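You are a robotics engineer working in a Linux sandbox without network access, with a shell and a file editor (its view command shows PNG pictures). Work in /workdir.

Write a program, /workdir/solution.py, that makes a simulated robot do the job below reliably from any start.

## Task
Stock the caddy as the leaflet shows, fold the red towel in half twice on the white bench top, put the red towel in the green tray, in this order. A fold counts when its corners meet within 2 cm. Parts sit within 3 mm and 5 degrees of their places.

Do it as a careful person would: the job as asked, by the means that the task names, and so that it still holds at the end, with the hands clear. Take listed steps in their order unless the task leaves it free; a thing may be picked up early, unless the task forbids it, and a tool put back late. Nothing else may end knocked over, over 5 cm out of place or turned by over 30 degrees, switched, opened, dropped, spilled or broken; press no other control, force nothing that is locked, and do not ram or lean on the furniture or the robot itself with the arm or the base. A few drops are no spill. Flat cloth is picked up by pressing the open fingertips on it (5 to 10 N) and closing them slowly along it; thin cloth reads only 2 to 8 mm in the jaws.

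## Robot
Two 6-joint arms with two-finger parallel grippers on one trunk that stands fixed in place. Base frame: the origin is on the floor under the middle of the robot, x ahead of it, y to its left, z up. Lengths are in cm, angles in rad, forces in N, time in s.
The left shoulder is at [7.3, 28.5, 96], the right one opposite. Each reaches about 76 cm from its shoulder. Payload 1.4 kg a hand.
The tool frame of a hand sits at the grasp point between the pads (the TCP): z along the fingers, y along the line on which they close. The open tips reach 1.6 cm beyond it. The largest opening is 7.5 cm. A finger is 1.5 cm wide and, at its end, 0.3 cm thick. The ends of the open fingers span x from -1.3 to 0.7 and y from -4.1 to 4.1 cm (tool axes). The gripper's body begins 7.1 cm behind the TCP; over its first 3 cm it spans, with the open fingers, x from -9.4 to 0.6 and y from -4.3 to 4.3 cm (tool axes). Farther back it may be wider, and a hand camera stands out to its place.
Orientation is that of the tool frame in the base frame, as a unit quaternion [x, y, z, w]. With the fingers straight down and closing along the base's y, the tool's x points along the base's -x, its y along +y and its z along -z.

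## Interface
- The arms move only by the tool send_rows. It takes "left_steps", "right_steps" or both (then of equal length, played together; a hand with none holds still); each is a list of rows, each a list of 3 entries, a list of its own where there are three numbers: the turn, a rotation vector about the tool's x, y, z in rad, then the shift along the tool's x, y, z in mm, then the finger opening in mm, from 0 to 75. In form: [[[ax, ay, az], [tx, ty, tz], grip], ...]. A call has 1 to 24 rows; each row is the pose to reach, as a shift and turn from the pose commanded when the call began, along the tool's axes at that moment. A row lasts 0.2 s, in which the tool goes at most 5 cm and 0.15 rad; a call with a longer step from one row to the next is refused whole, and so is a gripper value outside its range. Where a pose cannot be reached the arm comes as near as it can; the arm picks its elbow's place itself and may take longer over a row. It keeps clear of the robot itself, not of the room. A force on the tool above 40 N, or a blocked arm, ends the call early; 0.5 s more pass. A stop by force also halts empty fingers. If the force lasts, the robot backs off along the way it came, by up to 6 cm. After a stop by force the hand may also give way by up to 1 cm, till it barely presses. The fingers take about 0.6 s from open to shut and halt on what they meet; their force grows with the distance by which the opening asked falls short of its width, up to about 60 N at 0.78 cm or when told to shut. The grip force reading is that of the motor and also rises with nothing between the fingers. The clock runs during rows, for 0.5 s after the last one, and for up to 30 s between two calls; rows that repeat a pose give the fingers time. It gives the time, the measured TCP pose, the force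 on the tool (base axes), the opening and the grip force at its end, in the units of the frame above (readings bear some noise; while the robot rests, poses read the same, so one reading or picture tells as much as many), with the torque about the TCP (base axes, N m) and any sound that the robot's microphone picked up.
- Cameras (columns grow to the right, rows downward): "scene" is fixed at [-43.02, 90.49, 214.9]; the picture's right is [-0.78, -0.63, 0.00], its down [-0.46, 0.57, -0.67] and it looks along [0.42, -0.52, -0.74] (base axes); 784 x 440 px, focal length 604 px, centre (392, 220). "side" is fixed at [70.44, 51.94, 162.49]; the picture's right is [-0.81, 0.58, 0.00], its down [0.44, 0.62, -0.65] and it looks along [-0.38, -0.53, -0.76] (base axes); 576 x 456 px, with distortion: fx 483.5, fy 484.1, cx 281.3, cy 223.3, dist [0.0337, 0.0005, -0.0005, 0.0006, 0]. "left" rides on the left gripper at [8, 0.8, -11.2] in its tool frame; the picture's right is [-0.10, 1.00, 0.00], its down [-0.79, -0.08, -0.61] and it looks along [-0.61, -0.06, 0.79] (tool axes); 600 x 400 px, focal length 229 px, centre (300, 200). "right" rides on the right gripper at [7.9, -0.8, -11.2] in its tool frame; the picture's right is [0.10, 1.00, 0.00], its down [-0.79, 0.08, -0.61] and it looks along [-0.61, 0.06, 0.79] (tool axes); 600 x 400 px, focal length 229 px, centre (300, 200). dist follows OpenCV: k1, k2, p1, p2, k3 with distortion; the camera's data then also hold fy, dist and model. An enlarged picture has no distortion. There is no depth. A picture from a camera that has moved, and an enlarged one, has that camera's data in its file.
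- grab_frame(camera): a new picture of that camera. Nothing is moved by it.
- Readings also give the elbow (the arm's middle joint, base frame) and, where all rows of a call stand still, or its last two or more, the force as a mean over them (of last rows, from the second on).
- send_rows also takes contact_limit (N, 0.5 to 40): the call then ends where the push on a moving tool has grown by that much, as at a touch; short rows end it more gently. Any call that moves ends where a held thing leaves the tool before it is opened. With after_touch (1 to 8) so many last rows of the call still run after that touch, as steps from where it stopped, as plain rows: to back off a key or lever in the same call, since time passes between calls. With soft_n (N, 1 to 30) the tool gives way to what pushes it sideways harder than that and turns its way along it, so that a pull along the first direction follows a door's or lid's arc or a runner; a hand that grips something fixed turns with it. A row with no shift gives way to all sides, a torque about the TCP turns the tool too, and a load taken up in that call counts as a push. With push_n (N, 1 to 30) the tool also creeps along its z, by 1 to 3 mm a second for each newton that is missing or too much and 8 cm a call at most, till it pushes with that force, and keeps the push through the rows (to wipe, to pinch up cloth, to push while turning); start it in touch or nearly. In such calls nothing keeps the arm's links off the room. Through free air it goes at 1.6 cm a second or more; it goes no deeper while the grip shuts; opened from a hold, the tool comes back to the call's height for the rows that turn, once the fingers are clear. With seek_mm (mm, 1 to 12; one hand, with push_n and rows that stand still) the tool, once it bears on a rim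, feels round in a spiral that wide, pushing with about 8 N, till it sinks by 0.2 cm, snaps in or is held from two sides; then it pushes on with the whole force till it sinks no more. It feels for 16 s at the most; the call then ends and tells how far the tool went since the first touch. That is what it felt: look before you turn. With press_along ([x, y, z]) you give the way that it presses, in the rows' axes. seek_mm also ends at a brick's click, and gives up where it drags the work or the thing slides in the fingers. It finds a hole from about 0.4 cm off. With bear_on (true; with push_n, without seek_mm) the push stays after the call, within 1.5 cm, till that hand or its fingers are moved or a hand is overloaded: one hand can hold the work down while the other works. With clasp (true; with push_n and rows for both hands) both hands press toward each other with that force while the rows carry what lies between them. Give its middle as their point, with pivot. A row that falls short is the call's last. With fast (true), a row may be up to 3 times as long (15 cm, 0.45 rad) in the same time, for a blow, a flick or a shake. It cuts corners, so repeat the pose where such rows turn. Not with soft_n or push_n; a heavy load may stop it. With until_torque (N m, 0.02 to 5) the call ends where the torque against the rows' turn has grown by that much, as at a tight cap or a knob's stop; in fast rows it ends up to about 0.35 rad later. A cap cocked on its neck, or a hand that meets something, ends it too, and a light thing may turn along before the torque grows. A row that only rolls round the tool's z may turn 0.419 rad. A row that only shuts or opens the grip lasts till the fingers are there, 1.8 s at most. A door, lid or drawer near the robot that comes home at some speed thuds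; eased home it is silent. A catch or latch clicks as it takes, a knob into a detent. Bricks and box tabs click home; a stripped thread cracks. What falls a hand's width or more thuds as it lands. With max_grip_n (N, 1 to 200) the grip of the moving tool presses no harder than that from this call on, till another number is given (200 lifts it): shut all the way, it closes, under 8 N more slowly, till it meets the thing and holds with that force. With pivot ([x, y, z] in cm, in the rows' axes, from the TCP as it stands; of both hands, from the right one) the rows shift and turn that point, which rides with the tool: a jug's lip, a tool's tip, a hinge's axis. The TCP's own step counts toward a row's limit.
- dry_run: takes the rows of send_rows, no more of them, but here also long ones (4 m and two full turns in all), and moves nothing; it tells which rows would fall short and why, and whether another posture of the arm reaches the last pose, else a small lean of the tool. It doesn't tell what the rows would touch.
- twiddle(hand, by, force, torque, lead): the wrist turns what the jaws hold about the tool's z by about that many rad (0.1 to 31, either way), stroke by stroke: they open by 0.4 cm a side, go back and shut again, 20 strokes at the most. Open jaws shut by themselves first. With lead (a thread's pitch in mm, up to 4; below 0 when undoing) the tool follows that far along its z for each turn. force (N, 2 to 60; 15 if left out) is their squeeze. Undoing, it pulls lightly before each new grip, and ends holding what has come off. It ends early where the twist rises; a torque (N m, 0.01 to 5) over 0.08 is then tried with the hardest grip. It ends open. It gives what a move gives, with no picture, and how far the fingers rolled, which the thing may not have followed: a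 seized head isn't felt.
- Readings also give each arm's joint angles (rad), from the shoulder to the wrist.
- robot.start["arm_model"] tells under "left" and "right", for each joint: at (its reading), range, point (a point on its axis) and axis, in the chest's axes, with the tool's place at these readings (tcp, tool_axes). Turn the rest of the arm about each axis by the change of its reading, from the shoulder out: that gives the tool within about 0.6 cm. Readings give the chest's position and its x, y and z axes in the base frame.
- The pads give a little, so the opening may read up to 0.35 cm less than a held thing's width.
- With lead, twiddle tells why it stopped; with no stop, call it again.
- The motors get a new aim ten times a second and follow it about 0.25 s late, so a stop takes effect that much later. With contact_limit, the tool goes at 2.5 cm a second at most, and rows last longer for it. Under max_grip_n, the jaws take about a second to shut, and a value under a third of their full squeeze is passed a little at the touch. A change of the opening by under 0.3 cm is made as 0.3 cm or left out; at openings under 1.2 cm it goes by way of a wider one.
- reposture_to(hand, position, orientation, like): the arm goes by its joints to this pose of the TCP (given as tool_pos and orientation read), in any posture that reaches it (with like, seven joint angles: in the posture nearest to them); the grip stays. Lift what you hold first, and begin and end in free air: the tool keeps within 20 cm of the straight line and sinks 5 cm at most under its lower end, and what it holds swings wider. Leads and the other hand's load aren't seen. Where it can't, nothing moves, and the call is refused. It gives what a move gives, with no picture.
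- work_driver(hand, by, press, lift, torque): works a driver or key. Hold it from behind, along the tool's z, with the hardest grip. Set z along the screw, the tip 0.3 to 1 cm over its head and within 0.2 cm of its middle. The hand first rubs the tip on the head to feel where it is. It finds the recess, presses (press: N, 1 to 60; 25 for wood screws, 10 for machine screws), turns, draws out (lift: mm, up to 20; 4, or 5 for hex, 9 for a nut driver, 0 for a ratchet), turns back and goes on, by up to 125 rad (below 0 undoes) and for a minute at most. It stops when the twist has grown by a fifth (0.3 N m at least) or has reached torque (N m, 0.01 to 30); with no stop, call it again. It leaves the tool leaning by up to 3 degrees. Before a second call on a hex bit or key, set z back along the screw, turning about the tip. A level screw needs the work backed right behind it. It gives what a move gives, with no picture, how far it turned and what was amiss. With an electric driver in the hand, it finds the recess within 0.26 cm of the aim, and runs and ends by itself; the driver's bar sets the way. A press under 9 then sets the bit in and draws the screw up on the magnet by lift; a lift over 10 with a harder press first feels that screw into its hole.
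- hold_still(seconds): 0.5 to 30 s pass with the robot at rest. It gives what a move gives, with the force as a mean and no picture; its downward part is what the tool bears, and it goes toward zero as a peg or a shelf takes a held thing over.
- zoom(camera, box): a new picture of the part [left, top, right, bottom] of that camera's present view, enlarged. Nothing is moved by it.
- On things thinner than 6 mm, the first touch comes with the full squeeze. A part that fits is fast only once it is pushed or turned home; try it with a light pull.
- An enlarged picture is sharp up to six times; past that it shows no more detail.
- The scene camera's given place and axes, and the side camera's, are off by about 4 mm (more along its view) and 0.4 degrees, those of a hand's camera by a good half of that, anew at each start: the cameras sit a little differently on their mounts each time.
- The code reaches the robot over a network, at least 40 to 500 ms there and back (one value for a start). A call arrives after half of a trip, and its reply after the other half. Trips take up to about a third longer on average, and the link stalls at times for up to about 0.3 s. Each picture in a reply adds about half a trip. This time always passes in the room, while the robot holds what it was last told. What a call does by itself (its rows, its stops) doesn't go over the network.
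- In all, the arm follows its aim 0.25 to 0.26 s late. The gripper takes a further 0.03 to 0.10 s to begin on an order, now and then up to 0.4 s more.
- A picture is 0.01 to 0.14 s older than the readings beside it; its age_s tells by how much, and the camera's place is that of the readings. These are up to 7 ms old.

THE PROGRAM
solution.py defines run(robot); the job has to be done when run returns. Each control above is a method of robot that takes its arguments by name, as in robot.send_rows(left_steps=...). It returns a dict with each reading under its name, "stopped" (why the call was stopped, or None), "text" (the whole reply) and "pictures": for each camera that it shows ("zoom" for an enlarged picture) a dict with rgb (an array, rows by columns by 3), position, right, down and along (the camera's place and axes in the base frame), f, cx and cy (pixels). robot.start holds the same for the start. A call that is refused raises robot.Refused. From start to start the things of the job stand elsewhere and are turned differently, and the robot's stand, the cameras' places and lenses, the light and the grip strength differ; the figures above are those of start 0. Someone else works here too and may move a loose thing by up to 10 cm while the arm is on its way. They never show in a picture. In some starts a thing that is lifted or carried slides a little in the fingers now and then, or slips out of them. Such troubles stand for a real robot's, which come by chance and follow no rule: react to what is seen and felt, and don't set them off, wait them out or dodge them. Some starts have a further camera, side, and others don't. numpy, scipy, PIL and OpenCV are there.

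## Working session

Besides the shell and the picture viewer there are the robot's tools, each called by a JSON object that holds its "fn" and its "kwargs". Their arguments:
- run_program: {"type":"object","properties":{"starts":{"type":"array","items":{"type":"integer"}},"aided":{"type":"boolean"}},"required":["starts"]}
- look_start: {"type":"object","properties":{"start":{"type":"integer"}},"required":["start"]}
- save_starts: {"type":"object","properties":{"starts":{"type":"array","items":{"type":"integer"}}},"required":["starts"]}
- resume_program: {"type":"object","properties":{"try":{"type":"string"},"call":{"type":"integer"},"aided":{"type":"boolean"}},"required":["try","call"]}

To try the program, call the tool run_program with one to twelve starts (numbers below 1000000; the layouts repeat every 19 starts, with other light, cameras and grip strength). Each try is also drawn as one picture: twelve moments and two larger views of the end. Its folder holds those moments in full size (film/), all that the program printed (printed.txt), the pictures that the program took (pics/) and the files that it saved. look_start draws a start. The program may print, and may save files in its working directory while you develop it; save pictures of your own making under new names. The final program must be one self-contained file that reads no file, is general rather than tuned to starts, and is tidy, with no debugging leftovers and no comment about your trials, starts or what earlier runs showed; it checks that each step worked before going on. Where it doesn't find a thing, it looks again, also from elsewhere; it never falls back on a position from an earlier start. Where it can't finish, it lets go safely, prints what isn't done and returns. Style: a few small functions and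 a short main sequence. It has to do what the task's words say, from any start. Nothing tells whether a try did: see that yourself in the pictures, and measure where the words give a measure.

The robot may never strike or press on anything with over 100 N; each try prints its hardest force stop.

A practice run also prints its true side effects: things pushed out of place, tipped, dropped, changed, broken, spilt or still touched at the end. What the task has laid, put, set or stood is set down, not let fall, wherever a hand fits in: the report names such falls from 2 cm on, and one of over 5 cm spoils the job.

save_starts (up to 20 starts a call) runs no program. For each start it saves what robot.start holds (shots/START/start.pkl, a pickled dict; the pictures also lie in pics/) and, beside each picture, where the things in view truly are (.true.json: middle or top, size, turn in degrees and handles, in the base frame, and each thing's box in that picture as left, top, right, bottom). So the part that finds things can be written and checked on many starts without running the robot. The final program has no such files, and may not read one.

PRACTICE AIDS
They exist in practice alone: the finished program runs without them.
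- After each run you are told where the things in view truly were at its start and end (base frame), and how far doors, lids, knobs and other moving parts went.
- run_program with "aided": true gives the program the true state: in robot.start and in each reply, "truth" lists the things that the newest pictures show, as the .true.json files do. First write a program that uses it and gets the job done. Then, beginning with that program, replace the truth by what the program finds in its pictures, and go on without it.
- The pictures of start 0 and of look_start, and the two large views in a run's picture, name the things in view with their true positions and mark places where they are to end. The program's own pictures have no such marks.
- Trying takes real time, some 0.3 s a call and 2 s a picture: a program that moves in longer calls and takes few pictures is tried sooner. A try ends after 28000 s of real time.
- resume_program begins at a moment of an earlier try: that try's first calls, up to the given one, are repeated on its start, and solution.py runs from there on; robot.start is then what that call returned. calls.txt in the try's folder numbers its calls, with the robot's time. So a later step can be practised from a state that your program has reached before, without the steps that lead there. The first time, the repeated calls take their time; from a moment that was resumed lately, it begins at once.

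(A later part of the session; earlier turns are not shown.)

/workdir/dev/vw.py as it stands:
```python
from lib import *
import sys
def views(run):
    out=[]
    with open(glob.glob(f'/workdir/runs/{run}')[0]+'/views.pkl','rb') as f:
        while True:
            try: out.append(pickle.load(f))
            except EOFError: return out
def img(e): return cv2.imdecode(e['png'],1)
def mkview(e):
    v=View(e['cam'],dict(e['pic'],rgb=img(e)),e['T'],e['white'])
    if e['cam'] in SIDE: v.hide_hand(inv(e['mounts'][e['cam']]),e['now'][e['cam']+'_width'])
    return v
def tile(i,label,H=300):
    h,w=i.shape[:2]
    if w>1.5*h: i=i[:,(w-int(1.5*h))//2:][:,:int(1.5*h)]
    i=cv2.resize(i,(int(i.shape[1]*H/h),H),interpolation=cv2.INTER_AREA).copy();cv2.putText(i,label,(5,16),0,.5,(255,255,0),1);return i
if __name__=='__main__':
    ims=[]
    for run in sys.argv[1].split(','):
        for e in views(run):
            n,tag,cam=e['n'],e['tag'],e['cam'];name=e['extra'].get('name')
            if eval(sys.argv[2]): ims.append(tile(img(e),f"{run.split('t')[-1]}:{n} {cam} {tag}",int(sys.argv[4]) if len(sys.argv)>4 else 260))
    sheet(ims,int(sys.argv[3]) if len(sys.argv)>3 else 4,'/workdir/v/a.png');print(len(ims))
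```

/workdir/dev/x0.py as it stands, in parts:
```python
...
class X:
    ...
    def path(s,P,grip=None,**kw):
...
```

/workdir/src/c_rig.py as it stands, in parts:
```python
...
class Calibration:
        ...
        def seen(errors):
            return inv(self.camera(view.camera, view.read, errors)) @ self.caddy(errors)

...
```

```bash
cd /workdir/runs; for s in 18 2; do echo "=== $s"; cut -c1-260 006_start$s/log.txt | head -70; done
```

```text
=== 18
[38 79 p12] layout 18 {'in0': 1.4, 'p1': 'diag', 'f2': 'F3', 't': 'T5'} [ 0.29 -0.06]
[47 93 p15] survey {'spray': [20.0, -27.6], 'lotion': [28.4, -29.0], 'horn': [35.5, -14.4], 'grey': [39.0, -49.5], 'teal': [22.1, -48.0], 'yellow': [21.8, -15.3], 'blue': [28.1, -41.9], 'green': [23.0, -56.3], 'pink': [25.3, -20.7]}
[64 111 p16] take spray False 5.3 0.0 moved [ 0.09 -0.15] tilt 7
[72 126 p19] survey {'spray': [20.0, -27.6], 'lotion': [28.4, -29.0], 'horn': [35.6, -14.4], 'grey': [39.1, -49.7], 'teal': [22.1, -48.0], 'yellow': [21.8, -15.5], 'blue': [28.1, -41.9], 'green': [23.0, -56.4], 'pink': [25.3, -20.7]}
[88 142 p20] take spray False 5.33 0.2 moved [ 0.12 -0.07] tilt 7
[96 159 p23] survey {'spray': [20.0, -27.6], 'lotion': [28.3, -29.0], 'horn': [35.6, -14.3], 'grey': [39.2, -49.7], 'teal': [22.1, -47.9], 'yellow': [21.8, -15.3], 'blue': [27.9, -41.7], 'green': [22.9, -56.4], 'pink': [25.2, -20.7]}
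[112 175 p24] take spray False 5.28 0.1 moved [ 0.1  -0.16] tilt 7
[120 190 p27] survey {'spray': [20.0, -27.6], 'lotion': [28.4, -29.0], 'horn': [35.5, -14.4], 'grey': [39.0, -49.6], 'teal': [22.0, -48.0], 'yellow': [21.8, -15.3], 'blue': [28.1, -41.9], 'green': [22.9, -56.4], 'pink': [25.3, -20.5]}
[136 209 p28] take spray False 5.28 0.0 moved [ 0.08 -0.06] tilt 7
[144 228 p31] survey {'spray': [20.0, -27.6], 'lotion': [28.4, -29.3], 'horn': [35.6, -14.4], 'grey': [39.0, -49.6], 'teal': [22.1, -48.0], 'yellow': [21.8, -15.5], 'blue': [28.1, -41.9], 'green': [23.0, -56.4], 'pink': [25.3, -20.7]}
[144 228 p31] FAILED the spray thing is not in its pocket
[154 243 p34] start w 7.5 7.47 [[22.4, 8.9, 74.3], [36.9, 13.8, 74.3], [48.7, 10.3, 76.9], [27.4, -5.4, 74.3]] 0.34 79.9 tips
[158 246 p35] over left w 4.0 7.47 [[22.4, 8.9, 74.3], [36.9, 13.8, 74.3], [48.7, 10.3, 76.9], [27.4, -5.4, 74.3]] 0.34 79.9 tips
[158 247 p35] dry left ['stopped', 'text', 'every row is in reach', 'truth', 'pictures'] every row is in reach
[169 273 p35] pinch left True (array([23.79,  8.93]), np.float64(-0.0243984248807641)) [23.79  9.39 76.49]
[169 275 p36] pinched left w 0.4 7.47 [[24.0, 9.1, 76.3], [36.9, 13.6, 74.3], [48.8, 10.1, 76.8], [27.4, -6.3, 74.3]] 0.34 80.9 tips [23.8  9.4 76.5]
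[178 307 p37] over right w 0.38 4.03 [[28.8, 21.1, 78.9], [37.0, 14.4, 74.3], [48.1, 6.4, 76.5], [29.3, 11.4, 74.3]] 0.22 85.6 tips [28.7 21.4 79. ]
[178 310 p37] dry right ['stopped', 'text', 'right hand would fall short', 'truth', 'pictures'] right hand would fall short: row 1 (row 1: the arm would meet the other arm; short by 20.0 cm and 0.367 rad; no clear posture reaches the last pose from here; it do
[185 333 p37] pinch right False (array([30.55, 10.81]), np.float64(-26.138311055171485)) [32.12  8.57 95.61]
[185 335 p38] pinched right w 0.38 0.0 [[28.8, 21.1, 78.9], [37.0, 14.4, 74.3], [48.1, 6.4, 76.5], [29.3, 11.4, 74.3]] 0.22 85.6 tips [28.6 21.4 79. ] [32.1  8.6 95.6]
[191 362 p38]   stretch 33.38 34.66 10.9 0.38 0.0 [1.8, -0.3, 0.3] [5.9, 5.2, 4.7]
[192 366 p38]   stretch 34.66 36.13 10.6 0.38 0.0 [0.4, -0.6, 0.2] [5.2, 4.6, 4.3]
[193 370 p38]   stretch 36.13 37.49 10.7 0.38 0.0 [2.7, -0.6, 0.5] [3.3, 2.6, 3.0]
[194 374 p38]   stretch 37.49 38.71 10.6 0.38 0.0 [2.0, -1.3, 0.5] [-7.4, -1.8, -6.6]
[195 379 p38]   stretch 38.71 40.17 10.6 0.38 0.0 [-5.8, -1.5, -6.3] [-0.4, 0.0, 0.8]
[197 392 p40] hang1 w 0.38 0.0 [[34.8, 26.0, 105.2], [41.5, 21.6, 80.8], [37.5, 15.8, 88.0], [37.0, 16.7, 100.2]] 0.12 112.6 tips [ 34.9  26.2 105.3] [ 35.  -13.4 105.1]
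[205 442 p41] laid1 w 0.38 0.0 [[26.4, 25.9, 75.0], [50.0, 22.7, 74.3], [47.7, 20.4, 74.3], [37.5, 15.0, 74.3]] 0.27 81.2 tips [26.  26.3 75.2] [ 29.3 -12.5  78.3]
[208 457 p41] STOP stopped in row 6 (right hand): the force on the tool passed its limit at 44 N (the readings are from after the
[217 489 p44] flat1 w 7.5 7.5 [[24.6, 26.9, 74.3], [49.7, 22.9, 74.3], [47.8, 20.4, 74.3], [37.1, 15.2, 74.3]] 0.29 80.5 tips
[226 503 p46] over2 w 4.47 4.5 [[24.6, 26.9, 74.3], [49.7, 22.9, 74.3], [47.8, 20.4, 74.3], [37.1, 15.2, 74.3]] 0.29 80.5 tips
[229 518 p46] STOP stopped in row 2 (left hand): the arm was blocked (hand on the other arm); the commanded pose is now the measu
[240 568 p48] lift2 w 0.0 0.0 [[24.6, 26.9, 74.3], [49.6, 22.9, 74.3], [47.9, 20.3, 74.3], [36.3, 15.1, 74.3]] 0.3 80.2 tips [25.5 27.4 81.9] [37.8 16.5 82.3]
[248 580 p50] hang2 w 0.0 0.0 [[24.6, 26.9, 74.3], [49.6, 22.9, 74.3], [47.9, 20.3, 74.3], [36.3, 15.1, 74.3]] 0.3 80.2 tips [ 24.3  25.1 105. ] [ 24.1 -11.7 104.7]
[253 595 p54] half w 0.0 0.0 [[24.6, 26.9, 74.3], [49.6, 22.9, 74.3], [47.9, 20.3, 74.3], [36.3, 15.1, 74.3]] 0.3 80.2 tips [42.5 24.9 86. ] [ 42.7 -12.6  86.3]
[260 609 p56] near w 0.0 0.0 [[24.6, 26.9, 74.3], [49.6, 22.9, 74.3], [47.9, 20.3, 74.3], [36.3, 15.1, 74.3]] 0.3 80.2 tips [65.4 33.2 81.7] [44.9  2.5 81.2]
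[264 617 p58] above w 0.0 0.0 [[24.6, 26.9, 74.3], [49.6, 22.9, 74.3], [47.9, 20.3, 74.3], [36.3, 15.1, 74.3]] 0.3 80.2 tips [59.7 36.7 76. ] [39.5  5.1 75.7]
[266 625 p61] fold1 held w 0.0 0.0 [[24.6, 26.9, 74.3], [49.6, 22.9, 74.3], [47.9, 20.3, 74.3], [36.3, 15.1, 74.3]] 0.3 80.2 tips [60.  36.5 74.8] [39.8  5.4 75. ]
[278 647 p64] fold1 w 7.5 7.45 [[24.6, 26.9, 74.3], [49.6, 22.9, 74.3], [47.9, 20.3, 74.3], [36.3, 15.1, 74.3]] 0.3 80.2 tips
[278 647 p64] F1 25.3 12.7
[283 657 p65] over3 w 7.0 7.45 [[24.6, 26.9, 74.3], [49.6, 22.9, 74.3], [47.9, 20.3, 74.3], [36.3, 15.1, 74.3]] 0.3 80.2 tips
[299 759 p67] lift3 w 1.02 7.45 [[26.7, 28.1, 74.3], [47.3, 22.7, 75.5], [47.9, 20.2, 74.3], [36.3, 15.1, 74.3]] 0.28 80.0 tips [43.4 27.9 76. ]
[302 780 p69] fold2 near w 1.02 7.45 [[31.2, 30.5, 74.3], [51.0, 18.6, 76.9], [47.9, 20.2, 74.3], [35.7, 14.9, 74.3]] 0.26 80.4 tips [46.9 23.3 76.8]
[305 796 p71] fold2 held w 1.02 7.45 [[31.6, 30.9, 74.3], [51.3, 17.8, 76.2], [47.9, 20.2, 74.3], [35.7, 14.9, 74.3]] 0.26 79.8 tips [47.2 22.7 75.6]
[314 828 p74] fold2 w 7.5 7.45 [[31.6, 30.9, 74.3], [50.8, 16.5, 74.3], [47.9, 20.2, 74.3], [35.7, 14.9, 74.3]] 0.28 79.8 tips
[314 828 p74] F2 24.0
[320 836 p75] over4 w 7.0 7.45 [[31.6, 30.9, 74.3], [50.8, 16.5, 74.3], [47.9, 20.2, 74.3], [35.7, 14.9, 74.3]] 0.28 79.8 tips
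[328 892 p75] STOP stopped in row 8 (left hand): the held thing left the tool; the commanded pose is now the measured one
[330 905 p76] pinch4 w 1.25 7.45 [[33.4, 31.6, 74.3], [50.0, 15.5, 74.3], [47.2, 19.3, 77.2], [35.3, 14.7, 74.3]] 0.25 83.3 tips [42.5 18.9 78.3]
[334 938 p79] lift4 w 1.25 7.45 [[45.2, 36.5, 79.4], [51.9, 27.8, 88.6], [47.5, 30.3, 98.9], [42.9, 26.6, 91.6]] 0.15 105.0 tips [ 42.9  30.  100. ]
[344 987 p81] tray held w 1.18 7.45 [[33.8, 51.1, 74.7], [43.9, 52.9, 75.4], [44.1, 40.9, 76.8], [43.3, 39.6, 75.0]] 0.26 81.7 tips [43.  37.3 76.7]
[353 1025 p84] end w 7.45 7.45 [[33.8, 51.1, 74.7], [44.1, 52.9, 75.4], [45.4, 41.7, 77.4], [43.4, 39.6, 75.3]] 0.27 82.1 tips
[353 1025 p84] END 15.2 tray [34.89 42.92]
=== 2
[36 53 p11] layout 2 {'in0': 1.4, 'p1': 'hem', 'f2': 'F3', 't': 'T3'} [-0.15  0.02]
[56 82 p17] survey {'spray': [47.2, -13.7], 'lotion': [49.0, -34.9], 'horn': [48.0, -41.1], 'grey': [39.1, -32.0], 'teal': [39.1, -48.2], 'yellow': [49.4, -23.1], 'blue': [46.1, -5.1], 'green': [55.5, -39.9], 'pink': [61.9, -49.0]}
[67 94 p18] take spray True 3.39 40.8 moved [-0.09 -0.02] tilt 42
[72 104 p19]   sight NO CADDY
[72 104 p19] REFIND
[86 132 p23]   sight NO CADDY
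[86 132 p23] REFIND
[99 158 p27]   sight NO CADDY
[99 158 p27] REFIND
[112 187 p31]   sight NO CADDY
[112 187 p31] REFIND
[126 213 p35]   sight NO CADDY
[126 213 p35] REFIND
[139 232 p39]   sight NO CADDY
[139 232 p39] REFIND
[152 256 p43]   sight NO CADDY
[152 256 p43] REFIND
[165 282 p47]   sight NO CADDY
[165 282 p47] REFIND
[175 306 p50] FAILED the spray thing does not go into its pocket
[183 322 p53] start w 7.5 7.46 [[46.7, 23.8, 74.3], [59.8, 18.3, 74.3], [68.3, 6.8, 76.8], [41.0, 3.6, 74.3]] 0.37 79.5 tips
[189 329 p54] over left w 4.0 7.46 [[46.7, 23.8, 74.3], [59.8, 18.3, 74.3], [68.3, 6.8, 76.8], [41.0, 3.6, 74.3]] 0.37 79.5 tips
[196 355 p54] STOP stopped in row 5 (left hand): the held thing left the tool; the commanded pose is now the measured one
[198 366 p54] pinch left True (array([47.63, 22.77]), np.float64(-48.343259666949415)) [47.98 22.72 77.88]
[198 369 p55] pinched left w 0.79 7.46 [[46.9, 23.6, 78.8], [59.8, 18.4, 74.3], [68.3, 6.8, 76.8], [41.0, 3.6, 74.3]] 0.36 80.3 tips [48.  22.7 77.9]
[207 423 p56] over right w 0.79 3.96 [[39.4, 31.1, 80.5], [55.2, 22.1, 74.4], [68.3, 6.8, 76.8], [41.0, 3.6, 74.3]] 0.43 81.8 tips [40.5 30.4 79.5]
[216 478 p56] pinch right True (array([42.07,  4.48]), np.float64(37.32280255653551)) [42.06  3.89 75.5 ]
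[216 481 p57] pinched right w 0.79 0.26 [[39.4, 31.1, 80.5], [55.2, 22.1, 74.4], [67.6, 5.0, 76.7], [40.8, 2.8, 76.3]] 0.43 81.8 tips [40.5 30.5 79.5] [42.1  3.9 75.5]
[222 507 p57]   stretch 33.27 34.37 36.4 0.79 0.26 [-1.5, -0.1, -2.4] [10.1, 5.9, 6.1]
[223 510 p57]   stretch 34.37 35.8 37.7 0.79 0.26 [2.1, 0.1, 0.9] [-5.5, -2.3, -4.4]
[224 514 p57]   stretch 35.8 36.64 38.5 0.79 0.26 [-3.3, -2.3, -3.7] [7.2, 5.4, 3.7]
[225 517 p57]   stretch 36.64 37.36 39.1 0.79 0.24 [-4.8, -2.2, -4.1] [0.3, 1.5, 0.1]
[226 521 p57]   stretch 37.36 38.0 39.6 0.79 0.24 [2.0, -2.0, 1.7] [4.1, 5.0, 4.0]
[228 531 p59] hang1 w 0.79 0.24 [[45.0, 30.9, 105.5], [47.7, 32.9, 83.8], [47.6, -4.6, 78.8], [44.9, -8.5, 105.8]] 0.13 108.0 tips [ 46.5  30.1 105.1] [ 46.5  -7.5 105.4]
[237 583 p60] laid1 w 0.77 0.24 [[39.2, 31.4, 74.7], [64.4, 36.2, 75.1], [66.0, -4.9, 74.3], [39.4, -8.2, 76.0]] 0.81 77.1 tips [40.5 30.7 75. ] [40.7 -7.1 75.1]
[248 629 p63] flat1 w 7.5 7.5 [[38.4, 32.0, 74.5], [63.3, 36.3, 75.0], [66.5, -5.0, 74.3], [38.2, -6.7, 75.7]] 0.92 77.4 tips
[256 642 p65] over2 w 4.0 4.0 [[38.4, 32.0, 74.5], [63.3, 36.3, 75.0], [66.5, -5.0, 74.3], [38.2, -6.7, 75.7]] 0.92 77.4 tips
[268 694 p65] STOP stopped in row 5 (left hand): the held thing left the tool; the commanded pose is now the measured one
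[270 710 p67] lift2 w 0.79 0.26 [[40.9, 31.8, 78.1], [62.7, 36.3, 75.0], [66.5, -5.0, 74.3], [40.2, -6.8, 80.1]] 0.88 81.4 tips [40.4 30.9 78.2] [40.5 -5.  77.9]
[275 739 p69] hang2 w 0.77 0.26 [[35.2, 30.2, 104.4], [34.8, 31.8, 83.2], [34.8, -5.1, 78.8], [35.6, -9.0, 106.5]] 0.11 108.4 tips [ 35.4  29.6 104.9] [ 35.9  -6.8 104.9]
[280 774 p73] half w 0.77 0.26 [[54.7, 31.1, 86.0], [46.0, 35.2, 74.3], [37.2, -4.5, 76.6], [53.6, -9.4, 88.0]] 0.5 89.9 tips [54.6 30.4 86.3] [53.9 -7.3 86.5]
[285 795 p75] near w 0.77 0.26 [[52.4, 33.0, 80.4], [46.0, 35.2, 74.3], [37.6, -4.6, 76.6], [44.4, -6.4, 82.8]] 0.49 83.4 tips [52.1 32.3 80.6] [44.7 -4.8 80.7]
[289 817 p77] above w 0.77 0.26 [[47.5, 34.4, 76.0], [46.0, 35.2, 74.3], [37.2, -4.5, 76.3], [39.2, -4.9, 78.5]] 0.44 79.1 tips [47.2 33.6 76.2] [39.4 -3.1 76.4]
[291 836 p80] fold1 held w 0.77 0.26 [[47.6, 34.3, 75.2], [45.9, 35.2, 74.3], [36.8, -4.3, 75.2], [38.7, -4.8, 77.4]] 0.44 78.0 tips [47.1 33.5 75.3] [38.9 -3.  75.2]
[313 888 p83] fold1 w 7.46 7.46 [[46.8, 34.8, 75.9], [45.9, 35.3, 74.3], [36.6, -4.2, 74.6], [35.7, -4.1, 75.2]] 0.48 77.2 tips
[313 888 p83] F1 1.9 1.1
[320 895 p84] over3 w 6.95 7.46 [[46.8, 34.8, 75.9], [45.9, 35.3, 74.3], [36.6, -4.2, 74.6], [35.7, -4.1, 75.2]] 0.48 77.2 tips
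[330 934 p86] lift3 w 0.9 7.46 [[50.4, 34.3, 75.6], [49.3, 34.8, 74.3], [36.5, -4.1, 74.6], [35.5, -3.2, 75.1]] 0.45 78.8 tips [52.7 32.  75.8]
[339 976 p88] fold2 near w 0.9 7.46 [[42.9, 0.3, 80.6], [42.7, 0.2, 78.8], [36.5, -3.8, 74.6], [35.5, -2.9, 74.9]] 0.2 86.5 tips [44.  -1.9 83.7]
[342 997 p90] fold2 held w 0.9 7.46 [[41.3, -2.8, 77.9], [41.5, -1.7, 77.0], [36.5, -3.8, 74.6], [35.5, -2.9, 75.1]] 0.22 79.5 tips [43.8 -4.8 76.8]
[353 1035 p93] fold2 w 7.5 7.46 [[35.4, -10.4, 76.0], [36.4, -8.6, 75.4], [36.1, -3.4, 74.6], [35.1, -2.4, 75.0]] 0.28 80.3 tips
[353 1035 p93] F2 8.1
[360 1045 p94] over4 w 7.0 7.46 [[35.4, -10.4, 76.0], [36.4, -8.6, 75.4], [36.1, -3.4, 74.6], [35.1, -2.4, 75.0]] 0.28 80.3 tips
[371 1081 p95] pinch4 w 1.25 7.46 [[35.3, -10.0, 76.4], [36.3, -8.2, 76.3], [36.9, -1.3, 75.1], [36.8, -1.2, 75.6]] 0.23 80.1 tips [40.5  1.2 76.1]
[375 1111 p98] lift4 w 1.23 7.46 [[41.2, 1.4, 89.8], [40.2, 0.0, 95.6], [43.3, 2.3, 100.9], [43.3, 2.7, 101.5]] 0.14 104.1 tips [46.8  4.8 99.7]
[388 1175 p100] tray held w 1.14 7.46 [[56.9, 43.5, 74.6], [64.3, 41.7, 74.7], [65.1, 40.3, 76.6], [63.9, 39.2, 77.3]] 0.17 80.9 tips [60.  42.8 77.1]
[402 1231 p103] end w 7.5 7.46 [[57.0, 44.6, 74.6], [64.1, 43.1, 74.7], [66.4, 41.7, 75.4], [66.7, 39.7, 74.7]] 0.21 80.7 tips
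[402 1231 p103] END 10.9 tray [54.47 47.86]
```

```bash
cd /workdir/runs; for s in 4 11; do echo "=== $s"; sed '/\] start w/,$d' 006_start$s/log.txt | cut -c1-210 | grep -v survey; done
```

```text
=== 4
[30 60 p11] layout 4 {'in0': 1.4, 'p1': 'diag', 'f2': 'F1', 't': 'T4'} [-0.31 -0.02]
[61 106 p21] take spray True 3.4 40.1 moved [-0.22  0.  ] tilt 21
[66 115 p22]   sight  foot [ 0.96 -0.67 14.67] dheld [-0.41 -0.19  0.24] 1.9 err [ 0.35 -0.03  0.02] tilt 10.8 9
[70 121 p23]   sight  foot [0.03 0.22 1.71] dheld [-0.13  0.1  -0.06] 0.8 err [ 0.3  -0.09 -0.14] tilt 0.3 3
[80 135 p23]   lower True [ 0.13 -0.09  1.71] [-0.39  0.02  0.25] [ 0.29 -0.16  1.  ] [ 0.2  -0.05 -1.02] [ 0.2  -0.07 -1.76] 11 true (array([-0.1 ,  0.1 , -1.65]), 2)
[83 140 p24]   seated True (array([-0.2 ,  0.1 , -2.25]), 0)
[92 153 p25] take lotion True 4.39 40.1 moved [ 0.04 -0.13] tilt 21
[96 160 p26]   sight  foot [ 0.85 -0.29 14.07] dheld [ 0.04 -0.15 -0.09] 0.0 err [ 0.06  0.09 -0.09] tilt 8.5 8
[99 168 p27]   sight  foot [-0.22 -0.14  1.37] dheld [-0.14  0.04 -0.07] 1.7 err [-0.06  0.09  0.07] tilt 1.2 1
[108 183 p27]   lower False [-0.29 -0.1  -0.25] [-0.01  0.08  1.85] [-0.06 -0.07  0.63] [0.01 0.06 0.47] [ 0.51 -0.18  0.09] 10 true (array([0.4, 0. , 0. ]), 1)
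[112 191 p28]   sight  foot [-0.16  0.17  1.93] dheld [0.06 0.01 0.14] 0.9 err [ 0.17 -0.04 -0.07] tilt 1.2 2
[119 202 p28]   lower True [-0.04 -0.12  1.11] [-0.12  0.02  0.77] [-0.01 -0.    0.61] [ 0.11 -0.08 -0.59] [ 0.13  0.06 -2.29] 8 true (array([-0.1, -0.1, -2.2]), 1)
[122 207 p29]   seated True (array([-0.1, -0.1, -2.2]), 0)
[131 222 p30] take horn True 3.89 39.8 moved [0.03 0.24] tilt 21
[135 233 p31]   sight  foot [ 1.47 -0.34 14.82] dheld [ 0.21 -0.1  -0.03] 0.5 err [ 0.12 -0.12 -0.08] tilt 12.5 12
[138 240 p32]   sight  foot [-0.24 -0.16  1.31] dheld [ 0.   -0.02 -0.01] 0.1 err [ 0.16 -0.06 -0.04] tilt 0.9 2
[143 249 p32]   lower True [0.14 0.02 1.53] [-0.08 -0.02  1.04] [ 0.08 -0.02  0.35] [-0.08 -0.15 -1.29] [-0.03 -0.09 -2.01] 5 true (array([-0.1 ,  0.1 , -1.95]), 1)
[147 253 p33]   seated True (array([-0.2 ,  0.  , -2.25]), 0)
[152 260 p34] take grey False 4.19 0.1 moved [0. 0.] tilt 15
[170 281 p38] take grey True 2.14 40.7 moved [ 0.01 -0.4 ] tilt 14
[174 289 p39]   sight  foot [ 0.61  0.11 16.48] dheld [ 0.13  0.02 -0.06] 0.5 err [ 0.19 -0.12 -0.1 ] tilt 8.8 9
[177 296 p40]   sight  foot [0.08 0.01 2.11] dheld [ 0.01 -0.01 -0.05] 0.1 err [ 0.19  0.02 -0.04] tilt 0.3 0
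[181 304 p40]   lower True [0.14 0.01 1.65] [-0.27 -0.06  0.36] [-0.07 -0.02  0.51] [ 0.11  0.01 -0.68] [ 0.11  0.06 -2.28] 5 true (array([-0.2 , -0.1 , -2.15]), 1)
[185 312 p41]   seated True (array([-0.1 , -0.1 , -2.25]), 0)
[192 326 p42] take teal True 2.14 39.7 moved [-0.24 -0.08] tilt 7
[197 335 p43]   sight  foot [ 0.27 -0.23 16.55] dheld [-0.16 -0.06 -0.12] 0.3 err [ 0.2  -0.   -0.02] tilt 7.7 8
[200 346 p44]   sight  foot [ 0.08 -0.12  2.03] dheld [-0.03  0.   -0.04] 0.1 err [ 0.19 -0.02 -0.02] tilt 0.2 0
[209 366 p44]   lower True [-0.31  0.    0.98] [0.07 0.08 1.02] [-0.05  0.    0.31] [ 0.11 -0.01 -0.48] [ 0.04 -0.12 -2.28] 11 true (array([-0.1 ,  0.1 , -2.15]), 0)
[213 372 p45]   seated True (array([-0.1 ,  0.1 , -2.25]), 0)
[223 390 p46] take yellow True 2.44 39.4 moved [-0.17  0.  ] tilt 21
[226 400 p47]   sight  foot [-0.23  0.21 15.45] dheld [ 0.06 -0.18 -0.12] 0.8 err [-0.1   0.11  0.  ] tilt 1.2 0
[229 408 p48]   sight  foot [-0.02 -0.03  2.06] dheld [-0.05  0.05 -0.03] 0.3 err [-0.13  0.06  0.11] tilt 0.2 1
[238 429 p48]   lower False [ 0.46 -0.2   0.98] [-0.46  0.1   1.01] [ 0.13 -0.07  1.07] [ 0.36 -0.14  0.79] [ 0.56 -0.2   0.01] 10 true (array([ 0.6 , -0.2 , -0.05]), 0)
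[241 438 p49]   sight  foot [0.1  0.07 2.71] dheld [-0.    0.03 -0.14] 2.9 err [-0.29  0.14  0.25] tilt 3.4 1
[249 460 p49]   lower False [ 0.38 -0.15  0.95] [-0.21  0.2   1.11] [ 0.   -0.04  1.1 ] [ 0.16 -0.15  0.54] [ 1.01 -0.31  0.17] 10 true (array([ 1.2 , -0.3 ,  0.05]), 2)
[252 467 p50]   sight  foot [ 0.37 -0.09  2.55] dheld [-0.01 -0.05  0.14] 2.8 err [-0.11  0.07  0.1 ] tilt 2.0 3
[258 481 p50]   lower False [ 0.3  -0.23  0.98] [-0.18  0.12  1.06] [ 0.34 -0.08  1.11] [ 0.23 -0.08  0.6 ] [ 0.76 -0.17  0.01] 7 true (array([ 0.8 , -0.2 , -0.05]), 0)
[261 488 p51]   sight  foot [ 0.21 -0.03  2.78] dheld [-0.03  0.08 -0.21] 4.3 err [-0.37  0.18  0.32] tilt 4.9 1
[270 509 p51]   lower True [-0.39  0.06  0.97] [-0.15  0.11  1.05] [ 0.1  -0.09  0.9 ] [-0.26  0.1  -1.06] [-0.26  0.09 -1.84] 11 true (array([-0.  , -0.1 , -2.15]), 6)
[274 519 p52]   seated True (array([-0.3 , -0.  , -2.25]), 0)
[283 536 p53] take blue True 2.44 39.2 moved [-0.11 -0.01] tilt 21
[288 549 p54]   sight  foot [ 0.1   0.31 15.3 ] dheld [-0.02  0.03  0.07] 1.0 err [ 0.2   0.22 -0.05] tilt 1.6 2
[291 555 p55]   sight  foot [-0.13 -0.23  2.1 ] dheld [-0.17 -0.03 -0.11] 3.1 err [0.09 0.24 0.05] tilt 3.0 1
[295 563 p55]   lower True [-0.14  0.02  1.31] [ 0.02 -0.08  1.04] [0.06 0.03 0.56] [ 0.02  0.02 -1.04] [ 0.01 -0.02 -2.04] 5 true (array([-0.1 , -0.1 , -2.15]), 4)
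[299 569 p56]   seated False (array([-0.2 ,  0.1 , -2.25]), 0)
[370 728 p92] FAILED the blue thing is not in its pocket
=== 11
[34 67 p12] layout 11 {'in0': 1.8, 'p1': 'hem', 'f2': 'F4', 't': 'T6'} [-0.07  0.2 ]
[61 106 p19] take spray True 3.4 34.4 moved [ 0.02 -0.06] tilt 21
[66 113 p20]   sight  foot [ 1.09 -0.28 14.79] dheld [-0.12  0.    0.24] 1.8 err [ 0.26  0.01 -0.06] tilt 11.1 9
[69 118 p21]   sight  foot [-0.47 -0.    0.9 ] dheld [-0.07 -0.13  0.03] 0.1 err [ 0.24  0.08 -0.05] tilt 1.1 3
[74 126 p21]   lower True [ 0.04 -0.05  1.7 ] [ 0.22 -0.07  1.02] [-0.02  0.02  0.63] [ 0.27 -0.   -0.58] [ 0.22  0.02 -2.33] 5 true (array([-0.  ,  0.  , -2.15]), 1)
[78 131 p22]   seated True (array([-0.2 ,  0.  , -2.25]), 0)
[87 141 p23] take lotion True 4.4 34.7 moved [ 0.24 -0.3 ] tilt 21
[91 150 p24]   sight  foot [ 1.21 -0.13 13.84] dheld [-0.19 -0.1   0.07] 1.9 err [0.14 0.   0.04] tilt 10.5 8
[94 157 p25]   sight  foot [-0.08  0.02  1.66] dheld [ 0.16 -0.03 -0.07] 0.8 err [0.14 0.08 0.06] tilt 1.2 2
[99 164 p25]   lower True [-0.15  0.16  1.25] [ 0.03 -0.13  1.02] [-0.04  0.01  0.41] [ 0.17  0.05 -0.59] [ 0.08  0.03 -2.17] 5 true (array([-0. , -0.2, -2.2]), 1)
[102 169 p26]   seated True (array([-0.1, -0.1, -2.2]), 0)
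[113 182 p27] take horn True 3.92 34.9 moved [-0.21 -0.01] tilt 35
[117 192 p28]   sight  foot [ 1.1  -0.3  13.58] dheld [-0.16 -0.09  0.11] 3.4 err [-0.05  0.21 -0.03] tilt 7.5 5
[120 198 p29]   sight  foot [-0.04 -0.16  2.03] dheld [-0.12 -0.02 -0.04] 0.7 err [ 0.    0.2  -0.02] tilt 0.7 3
[131 218 p29]   lower True [-0.21 -0.04  1.  ] [ 0.21 -0.09  1.07] [-0.2   0.07  0.05] [-0.01  0.01 -0.66] [ 0.04 -0.07 -2.15] 11 true (array([-0.  , -0.3 , -2.15]), 4)
[134 224 p30]   seated True (array([-0.2 ,  0.  , -2.25]), 0)
[146 241 p31] take grey True 2.16 33.6 moved [0.02 0.2 ] tilt 14
[155 253 p32]   sight  foot [ 0.5  -0.7  16.44] dheld [-0.22 -0.07  0.05] 0.5 err [ 0.14 -0.   -0.03] tilt 7.9 8
[158 259 p33]   sight  foot [ 0.21 -0.1   2.09] dheld [0.01 0.   0.  ] 0.3 err [ 0.19 -0.01 -0.06] tilt 0.3 0
[163 265 p33]   lower True [0.24 0.   1.65] [-0.08  0.05  0.62] [-0.    0.04  0.47] [ 0.03 -0.01 -0.84] [ 0.03  0.02 -2.27] 5 true (array([-0.1 ,  0.1 , -2.15]), 0)
[166 269 p34]   seated True (array([-0.1 ,  0.1 , -2.25]), 0)
[177 279 p35] take teal True 2.16 35.4 moved [0.05 0.07] tilt 0
[183 293 p36]   sight  foot [ 0.17 -0.42 16.37] dheld [-0.11 -0.09 -0.05] 0.5 err [ 0.23 -0.01 -0.  ] tilt 6.9 7
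[186 301 p37]   sight  foot [0.03 0.09 1.93] dheld [ 0.02  0.01 -0.07] 0.2 err [ 0.24  0.   -0.02] tilt 0.4 0
[191 312 p37]   lower True [0.16 0.15 1.58] [-0.1  -0.02  0.75] [-0.01 -0.09  0.68] [ 0.12 -0.1  -1.  ] [ 0.1  0.  -2.2] 5 true (array([-0.1 ,  0.1 , -2.15]), 0)
[195 318 p38]   seated True (array([-0.1 ,  0.1 , -2.25]), 0)
[206 339 p39] take yellow True 2.48 35.0 moved [-0.1  0. ] tilt 21
[211 354 p40]   sight  foot [-0.26  0.26 15.39] dheld [-0.01  0.06  0.03] 3.0 err [ 0.27  0.05 -0.17] tilt 2.6 2
[214 362 p41]   sight  foot [-0.04  0.09  1.96] dheld [0.02 0.11 0.08] 2.1 err [ 0.37  0.01 -0.19] tilt 2.1 4
[221 376 p41]   lower False [ 0.22 -0.02  0.74] [-0.38  0.11  1.09] [ 0.28 -0.11  1.28] [ 0.1  -0.    0.51] [ 0.54 -0.27 -0.29] 7 true (array([ 0.2 , -0.2 , -0.05]), 7)
[224 385 p42]   sight  foot [ 0.43 -0.14  2.77] dheld [-0.02 -0.02  0.02] 0.2 err [ 0.36 -0.02 -0.18] tilt 1.2 7
[231 401 p42]   lower False [-0.16  0.06  0.2 ] [-0.25  0.05  1.09] [ 0.27 -0.02  1.16] [ 0.1  -0.01  0.8 ] [ 0.32 -0.12 -0.35] 7 true (array([-0.  , -0.1 , -0.15]), 6)
[234 409 p43]   sight  foot [ 0.13 -0.14  2.39] dheld [ 0.06 -0.06 -0.01] 1.1 err [ 0.23  0.09 -0.16] tilt 1.7 6
[244 432 p43]   lower False [ 0.33 -0.16  0.78] [-0.19  0.03  0.93] [ 0.36 -0.15  1.13] [ 0.33 -0.15  0.89] [ 0.52 -0.11 -0.32] 10 true (array([ 0.3 , -0.2 , -0.05]), 5)
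[246 441 p44]   sight  foot [ 0.26 -0.11  2.5 ] dheld [-0.01 -0.03 -0.01] 0.5 err [ 0.18  0.01 -0.15] tilt 1.3 5
[257 467 p44]   lower True [-0.44  0.13  0.99] [0.14 0.03 1.29] [ 0.01 -0.12  0.6 ] [-0.15  0.12 -1.02] [-0.16  0.12 -2.32] 11 true (array([-0.3 , -0.  , -2.15]), 4)
[260 473 p45]   seated True (array([-0.2 , -0.1 , -2.25]), 0)
[269 490 p46] take blue True 2.44 33.9 moved [ 0.13 -0.41] tilt 21
[273 503 p47]   sight  foot [ 0.19 -0.16 15.62] dheld [-0.07  0.04 -0.02] 0.9 err [ 0.18  0.18 -0.03] tilt 1.9 1
[277 511 p48]   sight  foot [-0.09  0.05  1.99] dheld [ 0.27 -0.07 -0.12] 0.6 err [0.01 0.28 0.04] tilt 0.5 1
[282 524 p48]   lower True [-0.03  0.1   1.5 ] [ 0.02 -0.12  0.98] [-0.08  0.06  0.37] [-0.11  0.11 -1.16] [-0.13  0.16 -2.2 ] 5 true (array([-0.1 , -0.2 , -2.15]), 2)
[285 531 p49]   seated False (array([-0.1 , -0.  , -2.25]), 0)
[366 694 p85] FAILED the blue thing is not in its pocket
```

```bash
cd /workdir/dev; python3 vw.py 006_start2,006_start0,006_start15,006_start9,006_start12,006_start14 "tag=='sight' and cam=='right' and n<20" 4 260
```

```text
10
```

View /workdir/v/a.png

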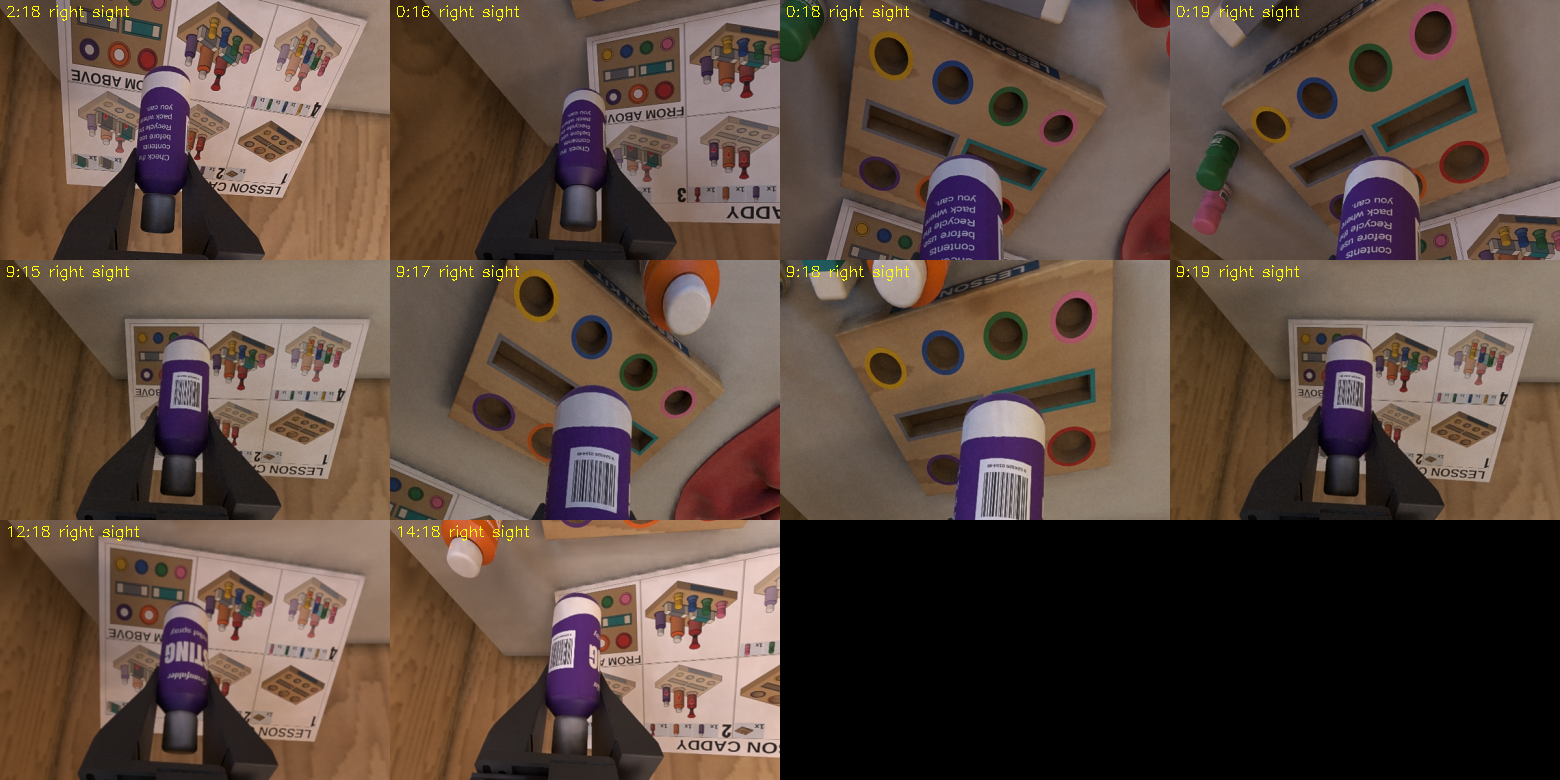

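```bash
cd /workdir/runs; for s in 7; do echo "=== $s"; sed '/\] start w/,$d' 006_start$s/log.txt | cut -c1-190 | grep -v survey | tail -42; done; cd ../dev; python3 vw.py 006_start4,006_start11,006_start7,006_start18 "(tag=='seated' and name in ('blue','green','pink')) or (tag=='take' and run[-2:]=='18' and n<17) or (tag=='take' and name=='grey' and run[-2:]=='t4')" 4 260
```

```text
=== 7
[306 552 p61]   sight  foot [-0.03 -0.02  1.77] dheld [-0.06  0.11 -0.04] 0.4 err [ 0.28 -0.02  0.02] tilt 0.3 0
[319 576 p61]   lower True [-0.15  0.07  1.12] [-0.11 -0.05  1.09] [0.16 0.06 0.78] [ 0.06  0.   -1.04] [ 0.12 -0.01 -2.21] 11 true (array([-0.2 ,  0.1 , -2.15]), 0)
[322 584 p62]   seated True (array([-0.2 ,  0.1 , -2.25]), 0)
[336 609 p63] take yellow True 2.45 37.6 moved [ 0.06 -0.5 ] tilt 21
[341 623 p64]   sight  foot [ 0.02  0.48 15.59] dheld [ 0.02  0.17 -0.03] 1.6 err [ 0.09  0.03 -0.06] tilt 1.4 0
[345 633 p65]   sight  foot [-0.01 -0.04  2.1 ] dheld [-0.04 -0.13 -0.04] 1.3 err [-0.09  0.01  0.05] tilt 1.5 1
[357 660 p65]   lower False [0.18 0.06 0.68] [-0.28  0.06  0.93] [ 0.11 -0.    1.1 ] [ 0.27 -0.01  0.79] [ 0.81 -0.23 -0.04] 10 true (array([ 0.8 , -0.2 , -0.05]), 2)
[360 672 p66]   sight  foot [ 0.27 -0.12  2.65] dheld [ 0.   -0.03 -0.04] 0.6 err [-0.11 -0.    0.1 ] tilt 1.3 1
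[366 683 p66]   lower False [-0.19  0.08  1.28] [-0.03  0.02  0.84] [ 0.06 -0.03  0.5 ] [ 0.75 -0.33 -0.03] 4 true (array([ 0.8 , -0.3 , -0.05]), 1)
[370 694 p67]   sight  foot [ 0.28 -0.1   2.52] dheld [ 0.01 -0.05 -0.  ] 0.3 err [-0.05  0.09  0.07] tilt 0.5 0
[375 706 p67]   lower False [ 0.05 -0.1   1.5 ] [ 0.12 -0.09  0.85] [ 0.24 -0.02  0.42] [ 0.61 -0.16  0.01] 4 true (array([ 0.7 , -0.1 , -0.05]), 1)
[379 717 p68]   sight  foot [0.1  0.   2.34] dheld [-0.03  0.13  0.02] 0.2 err [-0.03  0.02  0.09] tilt 0.5 0
[385 731 p68]   lower True [0.08 0.16 1.74] [-0.24  0.03  0.81] [-0.19  0.04  0.34] [-0.15  0.01 -1.07] [-0.19 -0.02 -2.15] 5 true (array([-0.1 , -0.  , -2.15]), 0)
[389 740 p69]   seated True (array([-0.1 , -0.  , -2.25]), 0)
[400 759 p70] take blue True 2.43 37.0 moved [-0.05  0.27] tilt 21
[404 772 p71]   sight  foot [-0.07 -0.55 15.42] dheld [ 0.06 -0.08  0.01] 0.4 err [ 0.18 -0.05 -0.03] tilt 0.8 1
[409 782 p72]   sight  foot [-0.01  0.07  2.09] dheld [ 0.05  0.   -0.07] 0.7 err [ 0.06 -0.16  0.04] tilt 0.8 1
[422 813 p72]   lower True [-0.28  0.02  0.86] [ 0.13 -0.05  1.05] [ 0.21 -0.05  0.86] [ 0.   -0.04 -0.97] [-0.02 -0.05 -2.19] 11 true (array([-0.1 ,  0.1 , -2.15]), 1)
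[426 820 p73]   seated True (array([-0.1 ,  0.1 , -2.25]), 0)
[438 842 p74] take green True 2.43 34.2 moved [-0.01 -0.14] tilt 21
[442 858 p75]   sight  foot [ 0.26  0.07 15.36] dheld [ 0.01 -0.01 -0.05] 0.8 err [ 0.12 -0.18  0.01] tilt 1.0 0
[446 867 p76]   sight  foot [-0.01  0.11  1.96] dheld [-0.1   0.06  0.08] 1.2 err [ 0.14 -0.05 -0.09] tilt 1.1 0
[460 895 p76]   lower True [-0.36 -0.02  1.16] [0.23 0.01 1.24] [ 0.07 -0.05  0.61] [ 0.05 -0.03 -1.15] [ 0.03  0.   -2.25] 11 true (array([-0.1 , -0.1 , -2.15]), 1)
[463 900 p77]   seated True (array([-0.1 , -0.1 , -2.25]), 0)
[478 918 p78] take pink True 2.43 37.0 moved [ 0.24 -0.09] tilt 35
[485 935 p79]   sight NO CADDY
[485 935 p79] REFIND
[501 967 p84]   sight NO CADDY
[501 967 p84] REFIND
[517 997 p89]   sight NO CADDY
[517 997 p89] REFIND
[533 1038 p94]   sight NO CADDY
[533 1038 p94] REFIND
[549 1075 p99]   sight NO CADDY
[549 1075 p99] REFIND
[565 1113 p104]   sight NO CADDY
[565 1113 p104] REFIND
[581 1145 p109]   sight NO CADDY
[581 1145 p109] REFIND
[597 1174 p114]   sight NO CADDY
[597 1174 p114] REFIND
[609 1211 p118] FAILED the pink thing does not go into its pocket
7
```

View /workdir/v/a.png

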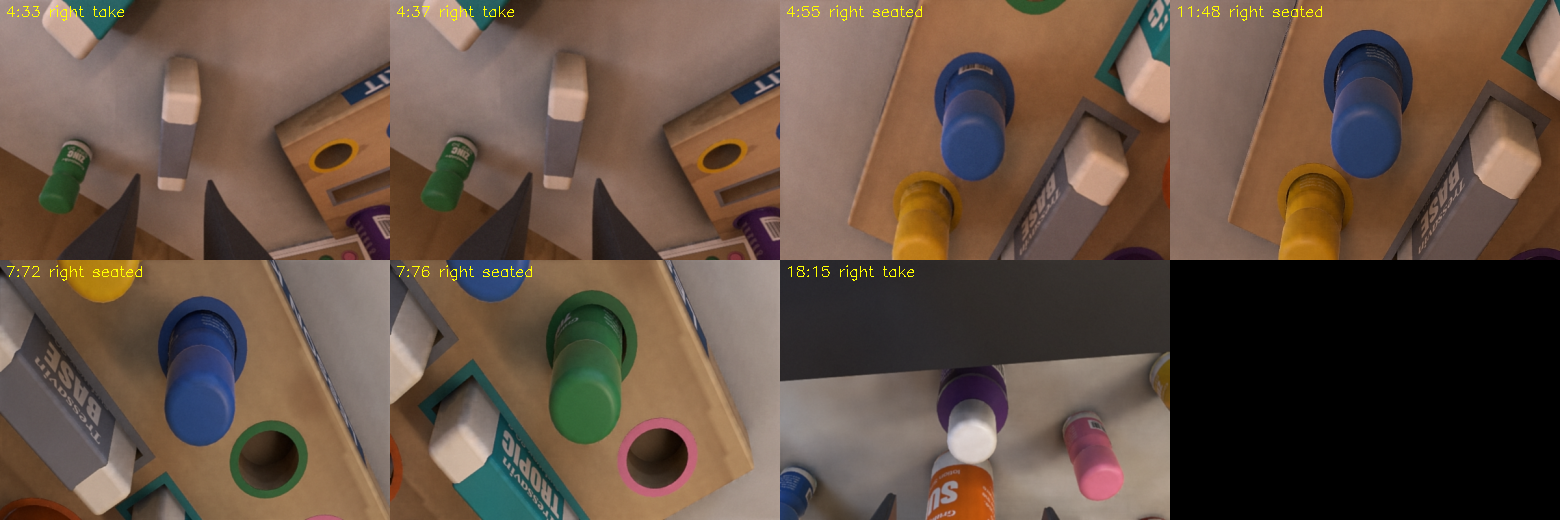

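```bash
cd /workdir/runs; sed -n 28,52p 006_start18/calls.txt | cut -c1-400; ls 006_start18; cd ../dev; cat > /tmp/a.py <<'E'
import sys;sys.path.insert(0,'/workdir/dev')
from vw import *
for run in ['006_start18']:
    V=views(run)
    for e in V[14:18]:
        print(e['n'],e['tag'],e['at']['right'].round(2),e['now']['text'][-500:])
# any moved things?
for s in [1,13,7,4,11,18,2,0,15,9,12,14]:
    V=views(f'006_start{s}');seen={}
    for e in V:
        for t in e['truth'] or []:
            if 'centre' in t and t['name'] in('lesson caddy','green tray','signal horn','sun lotion bottle','sting spray can','red towel'):
                c=np.array(t['centre'][:2])
                if t['name'] in seen and norm(c-seen[t['name']])>1.5 and t['name']!='red towel': print(s,e['n'],e['tag'],e['extra'].get('name'),t['name'],seen[t['name']],c) if e['extra'].get('name') not in ('spray','lotion','horn') or t['name'] in('lesson caddy','green tray') else None
                seen[t['name']]=c
E
python3 /tmp/a.py
```

```text
28 47.1 s send_rows
29 47.5 s grab_frame
30 54.6 s send_rows
31 56.1 s send_rows
32 56.6 s zoom
33 58.0 s send_rows
34 59.0 s send_rows
35 60.1 s send_rows
36 62.3 s send_rows
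37 63.8 s send_rows
38 65.5 s send_rows
39 67.2 s send_rows
40 67.5 s grab_frame
41 69.5 s send_rows
42 69.9 s grab_frame
43 72.0 s send_rows
44 72.3 s grab_frame
45 79.2 s send_rows
46 80.7 s send_rows
47 81.0 s zoom
48 82.4 s send_rows
49 83.4 s send_rows
50 84.5 s send_rows
51 86.7 s send_rows
52 88.2 s send_rows
calls.txt
film
film.png
log.txt
pics
printed.txt
solution.py
views.pkl
14 survey [[ -0.95   0.3    0.12  19.39]
 [  0.29   0.96  -0.03 -45.16]
 [ -0.13   0.01  -0.99  99.87]
 [  0.     0.     0.     1.  ]] t_elbow: [0.41, 26.89, 120.99]
right_tool_pos: [19.55, -44.75, 99.46]
right_orientation: [0.167, 0.984, 0.005, 0.057]
right_ft_force: [-1.1, 2.7, -1.1]
right_moment: [-0.05, 0.06, -0.05]
right_width: 7.5
right_gripper_force: 0.0
right_joint angles: [-0.794, -0.201, 0.0, 1.934, 1.323, 1.496, -0.452]
right_elbow: [3.72, -27.68, 121.91]
right joints allow a turn about the tool's z of: [2.793, -1.571]
chest position: [-0.0, -0.02, 96.0]
chest axes: [[1.0, 0.0, 0.0], [0.0, 1.0, 0.0], [0.0, 0.0, 1.0]]
15 take [[ -0.98   0.18   0.12  20.13]
 [  0.17   0.98  -0.02 -27.63]
 [ -0.12   0.    -0.99  91.51]
 [  0.     0.     0.     1.  ]] ce: [3.6, 0.0, 1.9]
right_moment: [0.03, 0.02, -0.06]
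right_width: 5.3
right_gripper_force: 0.0
right_joint angles: [0.106, -0.417, 0.0, 2.416, 1.052, 1.593, 0.316]
right_elbow: [-2.7, -30.9, 120.09]
right hand out of reach, approached as far as the arm can: row 3 (row 3: the arm would meet the robot's body; short by 3.2 cm and 0.0 rad)
right joints allow a turn about the tool's z of: [1.571, 0.0]
chest position: [-0.0, -0.02, 96.0]
chest axes: [[1.0, 0.0, 0.0], [0.0, 1.0, 0.0], [0.0, 0.0, 1.0]]
16 survey [[ -0.94  -0.31   0.13  19.8 ]
 [ -0.31   0.95   0.05 -12.85]
 [ -0.14   0.    -0.99 100.09]
 [  0.     0.     0.     1.  ]] left_elbow: [0.41, 26.89, 120.99]
right_tool_pos: [19.73, -13.04, 99.62]
right_orientation: [-0.141, 0.989, 0.009, 0.052]
right_ft_force: [-0.3, -3.8, -4.3]
right_moment: [0.11, 0.0, 0.07]
right_width: 7.5
right_gripper_force: 0.1
right_joint angles: [0.827, -0.147, 0.0, 1.883, 1.312, 1.623, 0.541]
right_elbow: [4.69, -31.38, 122.11]
right joints allow a turn about the tool's z of: [1.571, -2.793]
chest position: [-0.0, -0.02, 96.0]
chest axes: [[1.0, 0.0, 0.0], [0.0, 1.0, 0.0], [0.0, 0.0, 1.0]]
17 survey [[ -0.99  -0.01   0.15  20.28]
 [ -0.01   1.    -0.01 -29.59]
 [ -0.15  -0.01  -0.99 100.3 ]
 [  0.     0.     0.     1.  ]] ]
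left_elbow: [0.41, 26.89, 120.99]
right_tool_pos: [20.21, -29.42, 99.9]
right_orientation: [0.012, 0.998, 0.001, 0.06]
right_ft_force: [3.7, 2.6, 3.8]
right_moment: [-0.04, 0.03, -0.09]
right_width: 7.5
right_gripper_force: 0.0
right_joint angles: [0.028, -0.436, 0.0, 2.073, 1.384, 1.574, 0.052]
right_elbow: [-3.11, -30.29, 119.91]
right joints allow a turn about the tool's z of: [2.269, -2.443]
chest position: [-0.0, -0.02, 96.0]
chest axes: [[1.0, 0.0, 0.0], [0.0, 1.0, 0.0], [0.0, 0.0, 1.0]]
18 40 laid1 None signal horn [ 35.5 -13.9] [ 29.7 -12.7]
18 41 flat1 None signal horn [ 29.7 -12.7] [ 29.6 -10.6]
2 50 start None sting spray can [ 51.4 -22.5] [ 62.7 -21.7]
15 53 start None sun lotion bottle [ 35.2 -32.7] [ 33.4 -32.5]
15 53 start None sting spray can [ 49.7 -35.6] [ 42.4 -34.1]
9 47 start None sting spray can [ 49.2 -27.1] [ 39.5 -27.1]
12 50 start None sting spray can [ 49. -27.] [ 41.  -26.3]
12 59 laid1 None sun lotion bottle [ 35.  -12.1] [ 29.3 -12.4]
12 60 flat1 None sun lotion bottle [ 29.3 -12.4] [  7.2 -18.8]
14 50 start None sting spray can [ 48.5 -26.7] [ 45.3 -30. ]
14 59 laid1 None signal horn [ 43.3 -12.6] [ 36.4 -12.5]
14 60 flat1 None signal horn [ 36.4 -12.5] [ 34.6 -13.7]
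14 88 fold2 held None signal horn [ 34.8 -15.6] [ 34.9 -18.1]
```

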